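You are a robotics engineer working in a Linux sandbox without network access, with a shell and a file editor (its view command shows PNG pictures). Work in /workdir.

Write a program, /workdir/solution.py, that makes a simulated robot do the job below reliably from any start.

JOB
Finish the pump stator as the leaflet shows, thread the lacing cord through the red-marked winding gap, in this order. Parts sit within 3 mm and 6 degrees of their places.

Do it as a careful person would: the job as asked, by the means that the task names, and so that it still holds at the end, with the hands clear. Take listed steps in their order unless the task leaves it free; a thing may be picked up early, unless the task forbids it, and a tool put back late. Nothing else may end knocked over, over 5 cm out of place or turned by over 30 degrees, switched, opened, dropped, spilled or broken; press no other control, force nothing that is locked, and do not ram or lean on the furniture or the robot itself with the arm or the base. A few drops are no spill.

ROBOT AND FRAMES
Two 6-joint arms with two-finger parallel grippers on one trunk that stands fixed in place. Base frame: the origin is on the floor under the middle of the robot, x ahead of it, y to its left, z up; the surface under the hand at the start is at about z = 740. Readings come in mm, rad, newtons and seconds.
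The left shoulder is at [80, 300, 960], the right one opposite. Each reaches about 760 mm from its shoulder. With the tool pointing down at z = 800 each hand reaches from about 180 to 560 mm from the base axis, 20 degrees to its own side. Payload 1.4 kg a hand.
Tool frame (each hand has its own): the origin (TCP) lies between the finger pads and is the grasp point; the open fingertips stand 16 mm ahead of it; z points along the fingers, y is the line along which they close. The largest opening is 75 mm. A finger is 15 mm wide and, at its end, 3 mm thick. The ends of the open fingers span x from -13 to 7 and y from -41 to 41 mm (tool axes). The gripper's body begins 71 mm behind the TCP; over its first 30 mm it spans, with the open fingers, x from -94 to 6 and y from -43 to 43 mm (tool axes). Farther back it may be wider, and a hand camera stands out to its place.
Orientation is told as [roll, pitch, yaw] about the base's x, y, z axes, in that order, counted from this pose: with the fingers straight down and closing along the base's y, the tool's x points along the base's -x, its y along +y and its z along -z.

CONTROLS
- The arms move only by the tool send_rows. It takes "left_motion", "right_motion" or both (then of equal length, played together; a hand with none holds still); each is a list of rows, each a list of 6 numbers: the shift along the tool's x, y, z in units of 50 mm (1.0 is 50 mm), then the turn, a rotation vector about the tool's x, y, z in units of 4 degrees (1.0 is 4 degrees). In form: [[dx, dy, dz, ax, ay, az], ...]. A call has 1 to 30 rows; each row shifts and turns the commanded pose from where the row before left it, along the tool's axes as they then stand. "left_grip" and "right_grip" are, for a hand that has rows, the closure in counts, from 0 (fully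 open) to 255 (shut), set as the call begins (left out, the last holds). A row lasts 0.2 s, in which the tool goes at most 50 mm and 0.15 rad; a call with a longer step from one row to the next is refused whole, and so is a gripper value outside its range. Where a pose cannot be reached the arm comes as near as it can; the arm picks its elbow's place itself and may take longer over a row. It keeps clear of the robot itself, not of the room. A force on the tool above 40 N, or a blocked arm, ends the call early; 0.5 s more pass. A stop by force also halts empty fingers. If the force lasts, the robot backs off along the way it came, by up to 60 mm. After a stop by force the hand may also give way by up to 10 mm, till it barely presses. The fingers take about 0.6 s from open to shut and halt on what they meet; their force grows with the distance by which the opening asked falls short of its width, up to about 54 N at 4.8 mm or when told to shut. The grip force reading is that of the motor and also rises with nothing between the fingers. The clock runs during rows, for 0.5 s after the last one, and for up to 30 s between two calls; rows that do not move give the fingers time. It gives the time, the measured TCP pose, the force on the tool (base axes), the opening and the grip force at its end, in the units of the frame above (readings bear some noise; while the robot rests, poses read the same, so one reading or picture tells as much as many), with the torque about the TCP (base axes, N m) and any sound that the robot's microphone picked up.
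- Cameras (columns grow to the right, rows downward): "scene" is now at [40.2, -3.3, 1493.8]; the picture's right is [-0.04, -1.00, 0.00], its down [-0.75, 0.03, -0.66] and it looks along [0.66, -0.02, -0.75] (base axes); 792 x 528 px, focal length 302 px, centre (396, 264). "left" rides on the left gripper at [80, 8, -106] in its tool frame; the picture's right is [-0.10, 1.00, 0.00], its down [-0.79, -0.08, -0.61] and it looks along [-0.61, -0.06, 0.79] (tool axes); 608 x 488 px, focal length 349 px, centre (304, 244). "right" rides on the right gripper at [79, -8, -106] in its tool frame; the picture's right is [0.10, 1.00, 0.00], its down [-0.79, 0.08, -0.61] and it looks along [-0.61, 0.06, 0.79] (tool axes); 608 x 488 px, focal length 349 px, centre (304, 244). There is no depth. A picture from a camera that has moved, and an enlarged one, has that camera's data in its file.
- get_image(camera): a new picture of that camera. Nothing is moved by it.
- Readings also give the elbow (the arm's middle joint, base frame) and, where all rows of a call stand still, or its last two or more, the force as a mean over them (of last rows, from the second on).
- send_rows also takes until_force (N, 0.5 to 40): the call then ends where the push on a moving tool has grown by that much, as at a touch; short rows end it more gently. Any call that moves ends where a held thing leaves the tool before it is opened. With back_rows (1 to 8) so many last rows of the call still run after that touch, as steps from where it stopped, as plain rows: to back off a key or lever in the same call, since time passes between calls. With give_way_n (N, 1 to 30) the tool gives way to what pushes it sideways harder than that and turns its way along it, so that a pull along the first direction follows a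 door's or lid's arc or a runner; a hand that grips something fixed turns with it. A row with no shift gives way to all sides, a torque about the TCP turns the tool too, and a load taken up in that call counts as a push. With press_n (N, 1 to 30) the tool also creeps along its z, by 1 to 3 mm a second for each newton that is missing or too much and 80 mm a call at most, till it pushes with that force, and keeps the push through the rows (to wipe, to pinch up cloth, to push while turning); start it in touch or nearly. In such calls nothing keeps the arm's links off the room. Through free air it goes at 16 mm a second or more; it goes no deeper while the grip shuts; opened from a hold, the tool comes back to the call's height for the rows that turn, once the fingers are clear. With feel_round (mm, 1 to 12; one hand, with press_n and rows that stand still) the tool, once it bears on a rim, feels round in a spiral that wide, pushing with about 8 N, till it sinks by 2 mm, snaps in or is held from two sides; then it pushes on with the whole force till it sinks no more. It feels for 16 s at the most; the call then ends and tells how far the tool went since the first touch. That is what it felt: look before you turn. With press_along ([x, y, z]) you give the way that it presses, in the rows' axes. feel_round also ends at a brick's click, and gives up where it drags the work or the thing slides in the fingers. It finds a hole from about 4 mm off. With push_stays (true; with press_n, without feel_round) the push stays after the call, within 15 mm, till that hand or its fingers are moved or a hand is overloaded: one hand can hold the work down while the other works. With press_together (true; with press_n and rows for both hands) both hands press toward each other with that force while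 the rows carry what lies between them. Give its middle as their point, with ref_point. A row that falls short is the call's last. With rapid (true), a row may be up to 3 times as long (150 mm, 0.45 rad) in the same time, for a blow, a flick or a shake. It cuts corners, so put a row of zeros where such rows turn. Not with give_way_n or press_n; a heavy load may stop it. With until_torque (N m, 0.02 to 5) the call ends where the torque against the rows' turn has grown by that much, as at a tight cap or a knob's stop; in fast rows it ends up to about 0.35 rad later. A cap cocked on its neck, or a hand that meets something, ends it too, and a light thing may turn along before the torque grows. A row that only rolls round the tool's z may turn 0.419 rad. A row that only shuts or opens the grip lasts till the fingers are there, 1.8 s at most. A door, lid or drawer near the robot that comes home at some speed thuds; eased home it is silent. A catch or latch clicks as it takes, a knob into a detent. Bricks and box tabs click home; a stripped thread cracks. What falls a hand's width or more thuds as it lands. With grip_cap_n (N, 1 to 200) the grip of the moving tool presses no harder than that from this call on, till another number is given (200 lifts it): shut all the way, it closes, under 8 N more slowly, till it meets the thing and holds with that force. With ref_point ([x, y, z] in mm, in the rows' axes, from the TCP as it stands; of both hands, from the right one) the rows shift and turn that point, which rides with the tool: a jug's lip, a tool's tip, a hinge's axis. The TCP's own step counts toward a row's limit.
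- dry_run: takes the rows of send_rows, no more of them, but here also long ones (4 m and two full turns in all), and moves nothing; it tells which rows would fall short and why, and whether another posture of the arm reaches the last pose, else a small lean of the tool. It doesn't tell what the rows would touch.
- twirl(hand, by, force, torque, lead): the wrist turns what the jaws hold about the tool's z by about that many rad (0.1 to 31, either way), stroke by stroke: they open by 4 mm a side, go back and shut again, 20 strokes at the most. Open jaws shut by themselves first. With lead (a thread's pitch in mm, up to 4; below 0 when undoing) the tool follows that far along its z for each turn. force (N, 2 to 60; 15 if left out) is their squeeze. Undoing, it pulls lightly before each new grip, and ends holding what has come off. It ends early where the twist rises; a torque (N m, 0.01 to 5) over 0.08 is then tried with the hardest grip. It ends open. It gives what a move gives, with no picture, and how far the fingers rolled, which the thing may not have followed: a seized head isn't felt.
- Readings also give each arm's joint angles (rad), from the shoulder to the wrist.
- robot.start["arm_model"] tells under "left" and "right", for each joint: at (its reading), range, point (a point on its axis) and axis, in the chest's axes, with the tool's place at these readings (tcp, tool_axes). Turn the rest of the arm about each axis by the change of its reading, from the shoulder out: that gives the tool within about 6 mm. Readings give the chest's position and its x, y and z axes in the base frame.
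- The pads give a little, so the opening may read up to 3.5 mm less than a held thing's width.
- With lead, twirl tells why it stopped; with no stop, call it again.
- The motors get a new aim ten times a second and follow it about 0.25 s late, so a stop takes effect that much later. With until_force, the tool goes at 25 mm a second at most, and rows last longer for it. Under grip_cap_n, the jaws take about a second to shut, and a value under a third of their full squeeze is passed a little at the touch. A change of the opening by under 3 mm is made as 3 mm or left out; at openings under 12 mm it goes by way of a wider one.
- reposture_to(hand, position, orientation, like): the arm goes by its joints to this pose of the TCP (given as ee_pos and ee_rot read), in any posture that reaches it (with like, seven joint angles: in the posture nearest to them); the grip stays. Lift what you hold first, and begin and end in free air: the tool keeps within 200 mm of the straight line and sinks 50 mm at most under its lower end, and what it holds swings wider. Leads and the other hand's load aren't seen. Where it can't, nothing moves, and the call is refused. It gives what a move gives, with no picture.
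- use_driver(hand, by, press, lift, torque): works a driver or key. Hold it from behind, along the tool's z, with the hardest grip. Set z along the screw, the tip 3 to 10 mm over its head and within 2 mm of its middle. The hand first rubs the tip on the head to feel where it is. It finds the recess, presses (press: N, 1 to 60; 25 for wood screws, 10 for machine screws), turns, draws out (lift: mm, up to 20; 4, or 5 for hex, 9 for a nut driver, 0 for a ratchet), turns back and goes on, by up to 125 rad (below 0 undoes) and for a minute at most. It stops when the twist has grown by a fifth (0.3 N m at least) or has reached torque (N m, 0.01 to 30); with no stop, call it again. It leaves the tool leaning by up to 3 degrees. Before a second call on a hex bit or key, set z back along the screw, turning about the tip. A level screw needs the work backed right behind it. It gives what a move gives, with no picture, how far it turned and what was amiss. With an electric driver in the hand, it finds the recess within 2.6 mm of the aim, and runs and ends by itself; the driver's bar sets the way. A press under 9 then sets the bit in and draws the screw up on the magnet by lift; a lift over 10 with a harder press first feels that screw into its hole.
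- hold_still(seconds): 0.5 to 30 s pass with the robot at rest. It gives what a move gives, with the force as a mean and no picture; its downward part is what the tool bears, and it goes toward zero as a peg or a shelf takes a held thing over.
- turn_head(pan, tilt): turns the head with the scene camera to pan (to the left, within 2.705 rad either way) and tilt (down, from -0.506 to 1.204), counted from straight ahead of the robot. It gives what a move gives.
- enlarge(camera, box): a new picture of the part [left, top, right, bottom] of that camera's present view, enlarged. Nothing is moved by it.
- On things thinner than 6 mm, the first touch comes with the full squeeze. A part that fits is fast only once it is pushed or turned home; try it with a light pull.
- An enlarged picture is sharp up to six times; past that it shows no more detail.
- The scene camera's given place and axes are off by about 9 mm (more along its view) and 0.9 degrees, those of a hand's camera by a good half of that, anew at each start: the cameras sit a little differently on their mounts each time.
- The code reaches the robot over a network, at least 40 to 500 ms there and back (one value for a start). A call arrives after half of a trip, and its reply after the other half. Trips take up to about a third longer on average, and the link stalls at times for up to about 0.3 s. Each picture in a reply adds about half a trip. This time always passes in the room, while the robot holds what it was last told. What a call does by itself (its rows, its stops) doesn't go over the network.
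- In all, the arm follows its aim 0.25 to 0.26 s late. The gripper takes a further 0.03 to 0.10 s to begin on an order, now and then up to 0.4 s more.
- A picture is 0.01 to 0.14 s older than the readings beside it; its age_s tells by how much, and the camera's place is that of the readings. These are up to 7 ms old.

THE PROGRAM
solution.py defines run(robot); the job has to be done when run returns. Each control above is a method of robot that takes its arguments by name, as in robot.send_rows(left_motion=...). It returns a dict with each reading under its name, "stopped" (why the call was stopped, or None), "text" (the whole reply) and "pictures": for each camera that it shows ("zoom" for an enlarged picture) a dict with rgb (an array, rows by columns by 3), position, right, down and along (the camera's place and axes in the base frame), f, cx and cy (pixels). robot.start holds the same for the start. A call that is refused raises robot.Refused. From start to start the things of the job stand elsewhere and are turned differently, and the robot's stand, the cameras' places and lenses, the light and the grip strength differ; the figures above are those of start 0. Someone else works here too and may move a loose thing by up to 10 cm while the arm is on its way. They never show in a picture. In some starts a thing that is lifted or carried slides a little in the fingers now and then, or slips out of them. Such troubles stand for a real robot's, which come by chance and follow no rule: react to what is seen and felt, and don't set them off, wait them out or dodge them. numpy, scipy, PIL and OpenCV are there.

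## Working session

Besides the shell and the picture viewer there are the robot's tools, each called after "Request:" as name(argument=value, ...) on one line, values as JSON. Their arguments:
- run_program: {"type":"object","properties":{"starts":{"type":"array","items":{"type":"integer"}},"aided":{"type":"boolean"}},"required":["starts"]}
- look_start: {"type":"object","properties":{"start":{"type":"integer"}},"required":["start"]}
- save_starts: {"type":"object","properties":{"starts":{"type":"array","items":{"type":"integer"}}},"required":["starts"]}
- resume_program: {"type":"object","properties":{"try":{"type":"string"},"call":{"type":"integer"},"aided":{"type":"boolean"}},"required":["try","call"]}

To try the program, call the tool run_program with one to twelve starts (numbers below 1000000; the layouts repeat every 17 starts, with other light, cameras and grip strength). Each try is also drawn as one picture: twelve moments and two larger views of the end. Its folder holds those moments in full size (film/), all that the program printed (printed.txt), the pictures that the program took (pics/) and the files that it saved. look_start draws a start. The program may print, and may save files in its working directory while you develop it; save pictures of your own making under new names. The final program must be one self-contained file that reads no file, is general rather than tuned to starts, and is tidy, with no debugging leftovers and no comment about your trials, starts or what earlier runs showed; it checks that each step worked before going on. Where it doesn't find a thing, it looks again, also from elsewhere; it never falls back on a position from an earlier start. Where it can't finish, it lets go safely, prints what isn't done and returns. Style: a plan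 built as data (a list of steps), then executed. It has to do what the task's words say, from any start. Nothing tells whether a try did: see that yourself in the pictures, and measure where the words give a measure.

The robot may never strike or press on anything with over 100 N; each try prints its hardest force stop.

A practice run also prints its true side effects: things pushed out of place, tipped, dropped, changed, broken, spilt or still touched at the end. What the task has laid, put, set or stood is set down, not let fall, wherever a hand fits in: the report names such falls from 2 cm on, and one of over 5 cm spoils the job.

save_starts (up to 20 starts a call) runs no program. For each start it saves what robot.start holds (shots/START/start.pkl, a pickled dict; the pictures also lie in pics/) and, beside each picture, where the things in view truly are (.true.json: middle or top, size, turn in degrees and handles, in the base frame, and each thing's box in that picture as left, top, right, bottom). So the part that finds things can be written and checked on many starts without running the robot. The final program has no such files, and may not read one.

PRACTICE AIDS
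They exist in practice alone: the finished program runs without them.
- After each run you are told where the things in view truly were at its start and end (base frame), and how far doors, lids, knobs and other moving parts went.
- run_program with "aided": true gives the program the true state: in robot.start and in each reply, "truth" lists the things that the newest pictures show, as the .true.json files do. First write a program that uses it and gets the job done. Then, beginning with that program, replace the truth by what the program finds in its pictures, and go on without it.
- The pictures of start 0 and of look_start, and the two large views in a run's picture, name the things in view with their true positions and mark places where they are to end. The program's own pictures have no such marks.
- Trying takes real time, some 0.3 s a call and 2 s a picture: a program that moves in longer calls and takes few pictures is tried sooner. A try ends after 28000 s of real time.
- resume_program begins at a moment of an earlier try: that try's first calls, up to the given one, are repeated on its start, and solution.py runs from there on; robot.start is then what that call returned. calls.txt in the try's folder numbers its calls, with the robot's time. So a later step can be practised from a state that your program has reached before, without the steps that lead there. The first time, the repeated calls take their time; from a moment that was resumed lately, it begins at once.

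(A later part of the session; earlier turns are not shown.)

```bash
cd /workdir; sed -n 1,520p solution.py
```

```text
"""Finish the pump stator as the leaflet shows, then thread the lacing cord through the red-marked winding gap.

Six wedges go into the open slots, three separators into the groove and three sleeves onto the leads of their colours;
then the bodkin takes the cord through the gap. Things are found by fitting their outlines to pictures, and the
stator serves as the reference by which the arms' errors are measured. Lengths are in mm. The plan is at the end.
"""

import collections
import contextlib
import functools
import heapq
import itertools

import cv2
import numpy as np
from scipy.spatial.transform import Rotation

# ---------------------------------------------------------------- geometry

X, Y, Z = np.eye(3)
HERE = np.eye(4)
POINTING_DOWN = np.diag([-1.0, 1.0, -1.0])


def rot(vector):
    return cv2.Rodrigues(np.asarray(vector, float))[0]


def rotvec(R):
    return Rotation.from_matrix(R).as_rotvec()


def pose(R=np.eye(3), p=(0, 0, 0)):
    T = np.eye(4)
    T[:3, :3], T[:3, 3] = R, p
    return T


def shift(*p):
    return pose(p=np.ravel(p))


def turn(axis, degrees):
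    return pose(rot(np.asarray(axis) * np.radians(degrees)))


def inv(T):
    return pose(T[:3, :3].T, -T[:3, :3].T @ T[:3, 3])


def squared(T):
    """T with the rounding errors taken out of its axes."""
    return pose(Rotation.from_matrix(T[:3, :3]).as_matrix(), T[:3, 3])


def apply(T, points):
    return np.asarray(points, float) @ T[:3, :3].T + T[:3, 3]


def unit(v):
    return v / np.maximum(np.linalg.norm(v, axis=-1, keepdims=True), 1e-9)


def nudged(T, twist):
    """T shifted by twist[:3] and turned about its own origin by twist[3:], in the outer axes."""
    return pose(rot(twist[3:]) @ T[:3, :3], T[:3, 3] + twist[:3])


def twist_to(A, B):
    return np.r_[B[:3, 3] - A[:3, 3], rotvec(B[:3, :3] @ A[:3, :3].T)]


def apart(A, B):
    """Distance (mm) and angle (degrees) between two poses."""
    twist = twist_to(A, B)
    return np.linalg.norm(twist[:3]), np.degrees(np.linalg.norm(twist[3:]))


def tool_axes(heading, tilt):
    """The tool leaning from straight down by tilt toward heading (degrees), closing level."""
    return turn(Z, heading) @ turn(Y, -tilt) @ pose(POINTING_DOWN)


def headed(way):
    """A frame with x along this way and y level."""
    level = unit(np.cross(Z, way))
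    return pose(np.column_stack([way, level, np.cross(way, level)]))


def station(angle, radius=0.0, z=0.0):
    """A frame on the stator: x points outward, y along the circle, z up."""
    return turn(Z, angle) @ shift(radius, 0, z)


def spread(mm, degrees):
    return np.r_[np.ones(3) * mm, np.ones(3) * np.radians(degrees)]


def cross_matrix(v):
    return np.cross(np.eye(3), v)


def leverage(T, point):
    """How a pose at this point, fixed to frame T, moves with a twist in T's own axes."""
    R = T[:3, :3]
    return np.block([[R, -cross_matrix(point - T[:3, 3]) @ R], [np.zeros((3, 3)), R]])


def box_distance(points, middle, half):
    beyond = np.abs(points - middle) - half
    return np.linalg.norm(np.maximum(beyond, 0), axis=-1) + np.minimum(beyond.max(-1), 0)


def rod_distance(points, a, b, radius):
    a, way = np.asarray(a, float), np.subtract(b, a)
    along = np.clip((points - a) @ way / (way @ way), 0, 1)
    return np.linalg.norm(points - a - along[..., None] * way, axis=-1) - radius


def line(a, b, step):
    return np.linspace(a, b, int(np.linalg.norm(np.subtract(b, a)) / step) + 2)


# ---------------------------------------------------------------- fitting outlines to pictures

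# A cue weighs a pixel's four shades so that the inside of an edge scores high.
DARK, DIM = (-0.6, -0.25, -0.15, 0), (-1.6, -0.2, -0.2, 0)
RED, BLUE, YELLOW, RED_NOT_ORANGE = (1.3, -1.3, 0, 0), (-0.8, 0, 0.8, 0), (0, 1.0, -1.0, 0), (1.6, -3.1, 1.5, 0)
COPPER, WHITE, STRAW, EITHER = (0.8, 0, -0.8, 0), (-0.6, 0, 0.8, 0), (0, 0, 0, 1.0), (0, 0, 0, 0)


def shades(rgb):
    """The logarithms of red, green and blue, and the likeness to pale yellow paper, which the sun may bleach to white."""
    levels = np.log(rgb + 12)
    warm, yellow = levels[..., 0] - levels[..., 1], levels[..., 1] - levels[..., 2]
    straw = np.maximum(yellow - np.abs(warm - 0.05) - 1.5 * np.maximum(warm - 0.3, 0) - 0.05, 0)
    glare = np.clip((rgb[..., :2].min(-1) - 215) / 30, 0, 1)
    return np.concatenate([levels, (1.5 * straw + 0.25 * glare)[..., None]], -1)


class View:
    """A picture with its camera's pose (x right, y down, z along)."""

    def __init__(self, picture, T=None):
        self.rgb = np.asarray(picture["rgb"])
        self.plain = self.rgb.astype(np.float32)
        self.shades = shades(self.plain)
        self.f, self.centre = picture["f"], np.array([picture["cx"], picture["cy"]]) - 0.5
        axes = np.column_stack([picture[k] for k in ("right", "down", "along")])
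        self.told = pose(Rotation.from_matrix(axes).as_matrix(), picture["position"])
        self.T = self.told if T is None else T
        self.size = np.array(self.rgb.shape[1::-1])
        self.screens, self.blurred = [], {}

    def project(self, points):
        local = apply(inv(self.T), points)
        depth = np.maximum(local[..., 2], 1.0)
        return self.centre + self.f * local[..., :2] / depth[..., None], depth

    def ray(self, pixel):
        xy = (np.asarray(pixel, float) - self.centre) / self.f
        return unit(np.concatenate([xy, np.ones_like(xy[..., :1])], -1) @ self.T[:3, :3].T)

    def at_height(self, pixel, z):
        ray, eye = self.ray(pixel), self.T[:3, 3]
        return eye + ray * ((z - eye[2]) / ray[..., 2])[..., None]

    def frames(self, points, border=4):
        pixels, depth = self.project(points)
        return ((pixels > border) & (pixels < self.size - 1 - border)).all(-1) & (depth > 20)

    def shows(self, points):
        shown = self.frames(points)
        for screen in self.screens:
            shown[shown] = ~hidden(points[shown], self.T[:3, 3], screen)
        return shown


def hidden(points, eye, solid):
    """Which of the points have something solid on the way to the eye."""
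    span = np.linalg.norm(eye - points, axis=1)
    steps = np.r_[np.arange(2, 20, 1.5), np.arange(20, 150, 3.0), np.arange(150, 420, 9.0)]
    steps = steps[steps < span.max(initial=0) - 20]
    if not len(steps):
        return np.zeros(len(points), bool)
    spots = points[:, None] + unit(eye - points)[:, None] * steps[:, None]
    return (solid(spots.reshape(-1, 3)).reshape(spots.shape[:2]) & (steps < span[:, None] - 20)).any(1)


def sample(image, pixels):
    flat = pixels.reshape(-1, pixels.shape[-2], 2).astype(np.float32)
    values = cv2.remap(image, flat, None, cv2.INTER_LINEAR, borderMode=cv2.BORDER_REPLICATE)
    return values.reshape(pixels.shape[:-1] + image.shape[2:])


def edge(a, b, outward, cue, step=1.5):
    """Rows of point, direction, outward direction and cue along a straight edge."""
    a, b = np.asarray(a, float), np.asarray(b, float)
    count = max(1, int(np.linalg.norm(b - a) / step))
    points = a + (b - a) * ((np.arange(count) + 0.5) / count)[:, None]
    return np.hstack([points, np.tile(np.r_[unit(b - a), outward, cue], (count, 1))])


def arc(radius, z, outward, cue, step, span=(0, 360), centre=(0, 0)):
    """The same along a level arc; outward is given as (radial, upward)."""
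    count = max(1, int(np.radians(span[1] - span[0]) * radius / step))
    angles = np.radians(span[0] + (span[1] - span[0]) * (np.arange(count) + 0.5) / count)
    radial = np.c_[np.cos(angles), np.sin(angles), np.zeros(count)]
    return np.hstack([radial * radius + np.r_[centre, z], np.cross(Z, radial),
                      radial * outward[0] + Z * outward[1], np.tile(cue, (count, 1))])


def moved(T, edges):
    R = T[:3, :3]
    return np.hstack([apply(T, edges[:, :3]), edges[:, 3:6] @ R.T, edges[:, 6:9] @ R.T, edges[:, 9:]])


def flanks(eye, centre, radius, low, high, cue, step=1.5):
    """The two contour lines of an upright cylinder."""
    toward = np.r_[eye[:2] - centre[:2], 0]
    lean = radius / np.linalg.norm(toward)
    rows = []
    for side in (-1, 1):
        normal = unit(toward) * lean + side * np.cross(Z, unit(toward)) * np.sqrt(max(1 - lean ** 2, 0))
        foot = np.r_[centre[:2], 0] + normal * radius
        rows.append(edge(foot + Z * low, foot + Z * high, normal, cue, step))
    return np.vstack(rows)


def contour(corners, eye, cue, steps=(1.2, 0.6)):
    """The contour of the convex body with these corners; steps are for long and for short edges."""
    middle = corners.mean(0)
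    sight = unit(middle - eye)
    across = unit(np.cross(sight, (0.31, 0.52, 0.8)))
    rays = corners - eye
    flat = np.c_[rays @ across, rays @ np.cross(sight, across)] / (rays @ sight)[:, None]
    ring = corners[cv2.convexHull((flat * 1000).astype(np.float32), returnPoints=False)[:, 0]]
    rows = []
    for a, b in zip(ring, np.roll(ring, -1, 0)):
        outward = unit(np.cross(a - eye, b - eye))
        rows.append(edge(a, b, outward * np.sign(outward @ (a - middle)), cue, steps[int(np.linalg.norm(b - a) < 12)]))
    return np.vstack(rows)


def outline(pieces, eye, cue):
    """The outline of several convex bodies together."""
    contours = [contour(corners, eye, cue) for corners in pieces]
    rows = np.vstack(contours)
    beside = rows[:, :3] + 0.15 * rows[:, 6:9] - eye
    return rows[~np.any([(beside @ each[:, 6:9].T < 0).all(1) for each in contours], 0)]


def image_edges(view, edges):
    """Pixels of edge points and their outward unit normals in the picture."""
    pixels, depth = view.project(edges[:, :3])
    along = unit(view.project(edges[:, :3] + 0.1 * edges[:, 3:6])[0] - pixels)
    normals = np.c_[along[:, 1], -along[:, 0]]
    outward = view.project(edges[:, :3] + 0.1 * edges[:, 6:9])[0] - pixels
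    return pixels, normals * np.where((normals * outward).sum(1) < 0, -1, 1)[:, None], depth


def contrast(difference, cues):
    """How well a step in colour (inside less outside) suits each edge's cue."""
    signed = np.einsum("n...c,nc->n...", difference, cues)
    unsigned = np.abs(difference[..., :3]).mean(-1)
    free = ~cues.any(1).reshape((-1,) + (1,) * (signed.ndim - 1))
    return np.maximum(np.where(free, unsigned, signed), 0)


def saturated(strength):
    return strength / (strength + 0.25)


def falls(profile):
    """The drop from inside to outside at each place along profiles across edges."""
    return (2 * (profile[:, 2:-4] + profile[:, 1:-5] - profile[:, 4:-2] - profile[:, 5:-1])
            + profile[:, :-6] - profile[:, 6:]) / 5


def seek_edges(view, edges, reach):
    """For each edge point, the offset (pixels) to the likeliest step within reach, and its strength."""
    pixels, normals, _ = image_edges(view, edges)
    pitch = max(0.5, reach / 12)
    half = int(np.ceil(reach / pitch)) + 18
    offsets = np.arange(-half, half + 1) * pitch
    along = np.c_[normals[:, 1], -normals[:, 0]]
    lines = pixels[:, None] + normals[:, None] * offsets[:, None]
    profile = sum(sample(view.plain, lines + along[:, None] * k) for k in (-2, -1, 0, 1, 2)) / 5
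    steps = contrast(falls(shades(profile)), edges[:, 9:])
    # The soft border of a shadow goes on falling to both sides; a true edge does not.
    steps = saturated(np.maximum(steps[:, 10:-10] - np.minimum(steps[:, :-20], steps[:, 20:]), 0))
    profile, offsets = profile[:, 10:-10], offsets[13:-13]
    here = steps[:, 4:-4]
    merit = here * (here >= steps[:, 3:-5]) * (here > steps[:, 5:-3]) * np.exp(-0.5 * (offsets[4:-4] / (0.6 * reach)) ** 2)
    rows, best = np.arange(len(edges)), merit.argmax(1) + 4
    strength = np.where(merit.max(1) > 0, steps[rows, best], 0)
    # Logarithms draw an edge toward its darker side, so its exact place is read from plain values.
    drops = falls(profile)
    drops = np.einsum("nkc,nc->nk", drops, unit(drops[rows, best]))
    for _ in range(3):
        best = best - 1 + np.argmax([drops[rows, best + k] for k in (-1, 0, 1)], 0)
    a, b, c = (drops[rows, best + k] for k in (-1, 0, 1))
    fine = 0.5 * (a - c) / np.minimum(a - 2 * b + c, -1e-6)
    return offsets[best] + np.clip(fine, -0.5, 0.5) * pitch, strength


def seen_edges(shape, T, view):
    """The edges of a shape at pose T that the view shows, in the shape's frame."""
    eye = apply(inv(T), view.T[:3, 3])
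    edges = shape.edges(eye)
    endwise = np.abs((unit(eye - edges[:, :3]) * edges[:, 3:6]).sum(1))
    edges = edges[endwise < (0.95 if 2 * (endwise < 0.95).sum() > len(edges) else 0.998)]
    return edges[view.shows(apply(T, edges[:, :3]))]


# A fitted pose, the share of its edges that were found, their number, the pose's covariance, a finer measure
# than the share by which to compare fits, and the same for the few edges that fix a slim shape lengthwise.
Fit = collections.namedtuple("Fit", "T share count covariance merit ends", defaults=(0.0, 0, None, 0.0, 0.0))


def refine(shape, views, T, doubt, reaches=(10, 6, 4, 2.5, 2), prior=None):
    """Pull the shape's edges onto the pictures' edges; doubt tells how far it may stray from prior."""
    prior = T if prior is None else prior
    stiffness = np.diag(1 / doubt ** 2) if doubt.ndim == 1 else np.linalg.inv(doubt)
    result = Fit(T)
    for reach in reaches:
        matches = []
        for view in views:
            local = seen_edges(shape, T, view)
            if len(local) >= 4:
                edges = moved(T, local)
                pixels, normals, _ = image_edges(view, edges)
                offsets, strength = seek_edges(view, edges, reach)
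                matches.append((view, local[:, :3], normals, (pixels * normals).sum(1) + offsets, strength))
        if not matches:
            return result
        strength = np.concatenate([match[4] for match in matches])
        for scale in (reach, reach / 2, reach / 3, max(reach / 5, 0.5)):
            rows, misses = [], []
            for view, local, normals, found, _ in matches:
                points = apply(T, local)
                pixels, depth = view.project(points)
                lean = -(normals * (pixels - view.centre)).sum(1) / view.f
                push = (np.c_[normals, lean] @ view.T[:3, :3].T) * (view.f / depth)[:, None]
                rows.append(np.hstack([push, np.cross(points - T[:3, 3], push)]))
                misses.append(found - (pixels * normals).sum(1))
            rows, misses = np.vstack(rows), np.concatenate(misses)
            weights = np.where(strength > 0.15, strength, 0) / (1 + (misses / scale) ** 2) ** 2
            weights = weights / max(1.5, reach / 2) ** 2
            normal = rows.T @ (rows * weights[:, None]) + stiffness
            T = nudged(T, np.linalg.solve(normal, rows.T @ (misses * weights) + stiffness @ twist_to(T, prior)))
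        good = (strength > 0.2) & (np.abs(misses) < 1.2)
        merits = np.minimum(strength / 0.4, 1) / (1 + misses ** 2)
        normals = np.vstack([match[2] for match in matches])
        endwise = (normals @ np.linalg.eigh(normals.T @ normals)[1][:, 0]) ** 2
        result = Fit(T, good.mean(), int(good.sum()), np.linalg.inv(normal),
                     merits.sum() / (len(merits) + 4), merits @ endwise / (endwise.sum() + 2))
    return result


def slide(shape, view, T, reach, blur=1.5):
    """Shift the shape across the picture, by up to reach pixels, to where its edges suit best."""
    edges = seen_edges(shape, T, view)
    if len(edges) < 8:
        return 0.0, T
    edges = moved(T, edges[::len(edges) // 250 + 1])
    pixels, normals, depth = image_edges(view, edges)
    if blur not in view.blurred:
        view.blurred[blur] = cv2.GaussianBlur(view.shades, (0, 0), blur * 0.7)
    smooth = view.blurred[blur]
    steps = np.arange(-reach, reach + 1, blur * 1.3)
    shifts = np.stack(np.meshgrid(steps, steps), -1).reshape(-1, 2)
    spots, across = pixels[:, None] + shifts, normals[:, None] * blur * 1.2
    suits = saturated(contrast(sample(smooth, spots - across) - sample(smooth, spots + across), edges[:, 9:]))
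    score = suits.mean(0) * (1 - 0.15 * (shifts ** 2).sum(1) / reach ** 2)
    best = score.argmax()
    middle = pixels.mean(0)
    way = (view.ray(middle + shifts[best]) - view.ray(middle)) * depth.mean()
    return score[best], shift(way) @ T


def best_fit(shape, views, guesses, stray, prior, doubt, keep=3):
    """Slide the guesses over the first view by up to stray mm, and refine the best of them."""
    view = views[0]
    reach = float(np.clip(stray * view.f / np.linalg.norm(prior[:3, 3] - view.T[:3, 3]), 6, 150))
    blur = max(1.5, reach / 26)
    slid = sorted((slide(shape, view, guess, reach, blur) for guess in guesses), key=lambda s: -s[0])
    reaches = (5 * blur, 3.5 * blur, 2.5 * blur, 4, 2.5, 2)
    fits = [refine(shape, views, guess, doubt, reaches, prior) for _, guess in slid[:keep]]
    return max(fits, key=lambda fit: fit.merit, default=Fit(prior))


def locate(shape, views, T, doubt, tries=1, keep=3):
    """Find the shape near pose T, from so many guesses."""
    covariance = np.diag(doubt ** 2) if doubt.ndim == 1 else doubt
    sight = unit(T[:3, 3] - views[0].T[:3, 3])
    chance = np.random.default_rng(len(views) + tries)
    guesses = [T]
    for depth in np.linspace(-2, 2, tries - 1) * np.sqrt(sight @ covariance[:3, :3] @ sight):
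        guesses.append(nudged(T, np.r_[sight * depth, chance.multivariate_normal(np.zeros(6), covariance)[3:]]))
    return best_fit(shape, views, guesses, 2.5 * np.sqrt(np.diag(covariance)[:3].max()), T, doubt, keep)


def slopes_of(view, cue):
    """How steeply the cue falls in each of 16 directions, at half the picture's size and with a margin."""
    smooth = cv2.GaussianBlur(view.shades @ np.float32(cue), (0, 0), 1.5)
    dx, dy = (cv2.Sobel(smooth, cv2.CV_32F, k, 1 - k)[::2, ::2] / 2 for k in (1, 0))
    return [np.pad(saturated(np.maximum(-dx * float(np.cos(a)) - dy * float(np.sin(a)), 0)), 150) for a in np.arange(16) * np.pi / 8]


def scan(view, slopes, edges, middle, count):
    """The scores and level shifts with which these edges suit the picture best, in an upright strip of it round their middle."""
    edges = edges[::len(edges) // 90 + 1]
    pixels, normals, _ = image_edges(view, edges)
    centre = view.project(middle)[0]
    left, right = (np.clip(centre[0] + np.array([-0.12, 0.12]) * view.size[0], 0, view.size[0]) / 2).astype(int)
    score = np.zeros((view.size[1] // 2, right - left), np.float32)
    ways = np.round(np.arctan2(normals[:, 1], normals[:, 0]) * 8 / np.pi).astype(int) % 16
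    for (column, row), way in zip(np.clip((pixels - centre) / 2 + 150, 0, 300).round().astype(int), ways):
        score += slopes[way][row:row + len(score), column + left:column + right]
    rows, columns = np.nonzero(score == cv2.dilate(score, np.ones((15, 15), np.uint8)))
    return [(score[rows[k], columns[k]] / len(ways), view.at_height((2 * (left + columns[k]), 2 * rows[k]), middle[2]) - middle)
            for k in np.argsort(-score[rows, columns])[:count]]


# ---------------------------------------------------------------- the stator and its parts

BENCH = -95.0


class Stator:
    """Its frame has the origin in the middle of the stack's top and x toward the open slots."""

    PITCH = 22.5
    BORE, TOOTH, OUTSIDE = 40.9, 6.23, 75.0
    RING = (52.0, 70.0, 16.0, 31.0)
    SLOT, WEDGE_TOP = 44.4, 9.0
    GROOVE, GROOVE_FLOOR, GROOVE_PLAY = 60.0, 18.5, 1.25
    LEAD, COLLAR_TOP, LEAD_TOP, COLLAR, WIRE = 66.0, 39.0, 93.0, 4.25, 1.4
    LEADS = {"blue": 112.5, "yellow": 90.0, "red": 67.5}
    OPEN_SLOTS = (-56.25, -33.75, -11.25, 11.25, 33.75, 56.25)
    POCKETS = (22.5, -22.5, -67.5)
    TIES = (45, 0, -45, -90, 135, 157.5, 180, -157.5)
    GAP, KNOT = -135.0, (-63.0, -33.0, 24.0)
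    MARK = (4.55, 16.5, 62.0)
    POSTS = (180, 60, -60)
    TIE_TOP, TIE_SIDES = 31.8, ((50.8, 1.95), (71.0, 2.8))

    def __init__(self):
        self.spots = np.vstack([line(station(angle, self.LEAD, 36)[:3, 3], station(angle, self.LEAD, 92)[:3, 3], 3)
                                for angle in self.LEADS.values()])
        self.wedged = {a for a in np.arange(-168.75, 180, self.PITCH) if a not in self.OPEN_SLOTS}

    def solid(self, points):
        x, y, z = points.T
        radius, angle = np.hypot(x, y), np.degrees(np.arctan2(y, x))
        beside = np.abs(np.radians(angle % self.PITCH - self.PITCH / 2)) * radius
        inner, outer, low, high = self.RING
        stack = (z < -0.3) & (radius > self.BORE + 0.8) & (radius < self.OUTSIDE - 0.4)
        ring = ((radius - (inner + outer) / 2) / 9.8) ** 4 + ((z - (low + high) / 2) / 8.3) ** 4 < 1
        legs = (z > 0) & (z < high - 5) & (radius > 48.5) & (radius < 61) & (beside < 4.3 + np.maximum(z - 8, 0) / 2)
        wedges = (z < self.WEDGE_TOP - 0.4) & (np.abs(radius - self.SLOT) < 1.2) & (beside < 4.2)
        return stack | ring | legs | (wedges & np.isin(self.slot_of(points), list(self.wedged)))

    def distance(self, points):
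        flat = np.c_[np.hypot(points[:, 0], points[:, 1]), points[:, 2]]
        found = [box_distance(flat, (58, -45), (17, 45)), box_distance(flat, (60, 23.5), (6.5, 4)) - 4.5,
                 box_distance(flat, (54, 8), (7, 8)), box_distance(flat, (47, -91), (47, 4))]
        found += [box_distance(apply(inv(station(angle)), points), (85, 0, -58), (12, 10, 35)) for angle in self.POSTS]
        found.append(self.lead_distance(points))
        found.append(np.where(np.isin(self.slot_of(points), list(self.wedged)),
                              box_distance(flat, (self.SLOT, 0), (1.6, self.WEDGE_TOP + 2)), np.inf))
        return np.min(found, 0)

    def lead_distance(self, points):
        feet = [station(angle, self.LEAD)[:3, 3] for angle in self.LEADS.values()]
        return np.min([rod_distance(points, foot + Z * 31, foot + Z * top, radius)
                       for foot in feet for top, radius in ((self.LEAD_TOP - 1.5, 1.5), (36, self.COLLAR))], 0)

    def slot_of(self, points):
        return (np.degrees(np.arctan2(points[:, 1], points[:, 0])) // self.PITCH + 0.5) * self.PITCH

    def features(self, eye):
        """The edges of teeth, wedges, leads, the red mark, ties and the stack that face the eye."""
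        def facing(T, sign):
            return sign * apply(inv(T), eye)[0] > 0.3 * np.linalg.norm(eye[:2] - T[:2, 3])

        for angle in np.arange(0, 360, self.PITCH):
            T, w = station(angle, self.BORE), self.TOOTH
            if facing(T, -1):
                yield moved(T, edge((0, 1 - w, 0), (0, w - 1, 0), Z, DARK, 1.2))
                for side in (-1, 1):
                    yield moved(T, edge((0, side * w, -1), (0, side * w, -25), side * Y, DIM, 2))
        for angle in self.wedged:
            T = station(angle, self.SLOT)
            yield moved(T, box_edges(apply(inv(T), eye), (1.5, 4.5), 2, self.WEDGE_TOP, RED, foot=False))
        for colour, angle in self.LEADS.items():
            centre = station(angle, self.LEAD)[:3, 3]
            cue = {"blue": BLUE, "yellow": (-1.0, 1.4, -0.3, 0), "red": (0.4, -1.4, 1.0, 0)}[colour]
            yield flanks(eye, centre, self.COLLAR, self.COLLAR_TOP - 7, self.COLLAR_TOP - 1, cue, 0.7)
            yield flanks(eye, centre, self.WIRE, self.COLLAR_TOP + 3, self.LEAD_TOP - 2, EITHER, 2)
            away = unit(np.r_[centre[:2] - eye[:2], 0]) * np.sign(eye[2] - self.LEAD_TOP)
            top, across = centre + Z * self.LEAD_TOP + away * 0.8, np.cross(Z, away) * 0.5
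            yield edge(top - across, top + across, Z + away, EITHER, 0.2)
        half, drop, start = self.MARK
        for radius, sign in ((self.OUTSIDE + 0.1, 1), (self.BORE - 0.1, -1)):
            T = station(self.GAP, radius)
            if facing(T, sign):
                for side in (-1, 1):
                    yield moved(T, edge((0, side * half, -1), (0, side * half, 1 - drop), side * Y, RED, 1))
                yield moved(T, edge((0, 1 - half, -drop), (0, half - 1, -drop), -Z, RED, 0.4))
        if eye[2] > 15:
            T = station(self.GAP)
            yield moved(T, edge((start, 1 - half, 0), (start, half - 1, 0), -X, RED, 0.6))
            for side in (-1, 1):
                yield moved(T, edge((start + 1, side * half, 0), (74, side * half, 0), side * Y, RED, 1))
            rim = arc(self.OUTSIDE, 0, (1, 0), EITHER, 3)
            yield rim[(unit(eye - rim[:, :3]) * rim[:, 6:9]).sum(1) < 0]
        for angle in self.TIES:
            T = station(angle)
```

```bash
cd /workdir; du -sh runs dev shots * 2>/dev/null | sort -h | tail -8; ls
```

```text
4.0K	pics
132K	solution.py
1.3M	start0
5.2M	dev
78M	shots
891M	runs
dev
pics
runs
shots
solution.py
start0
```

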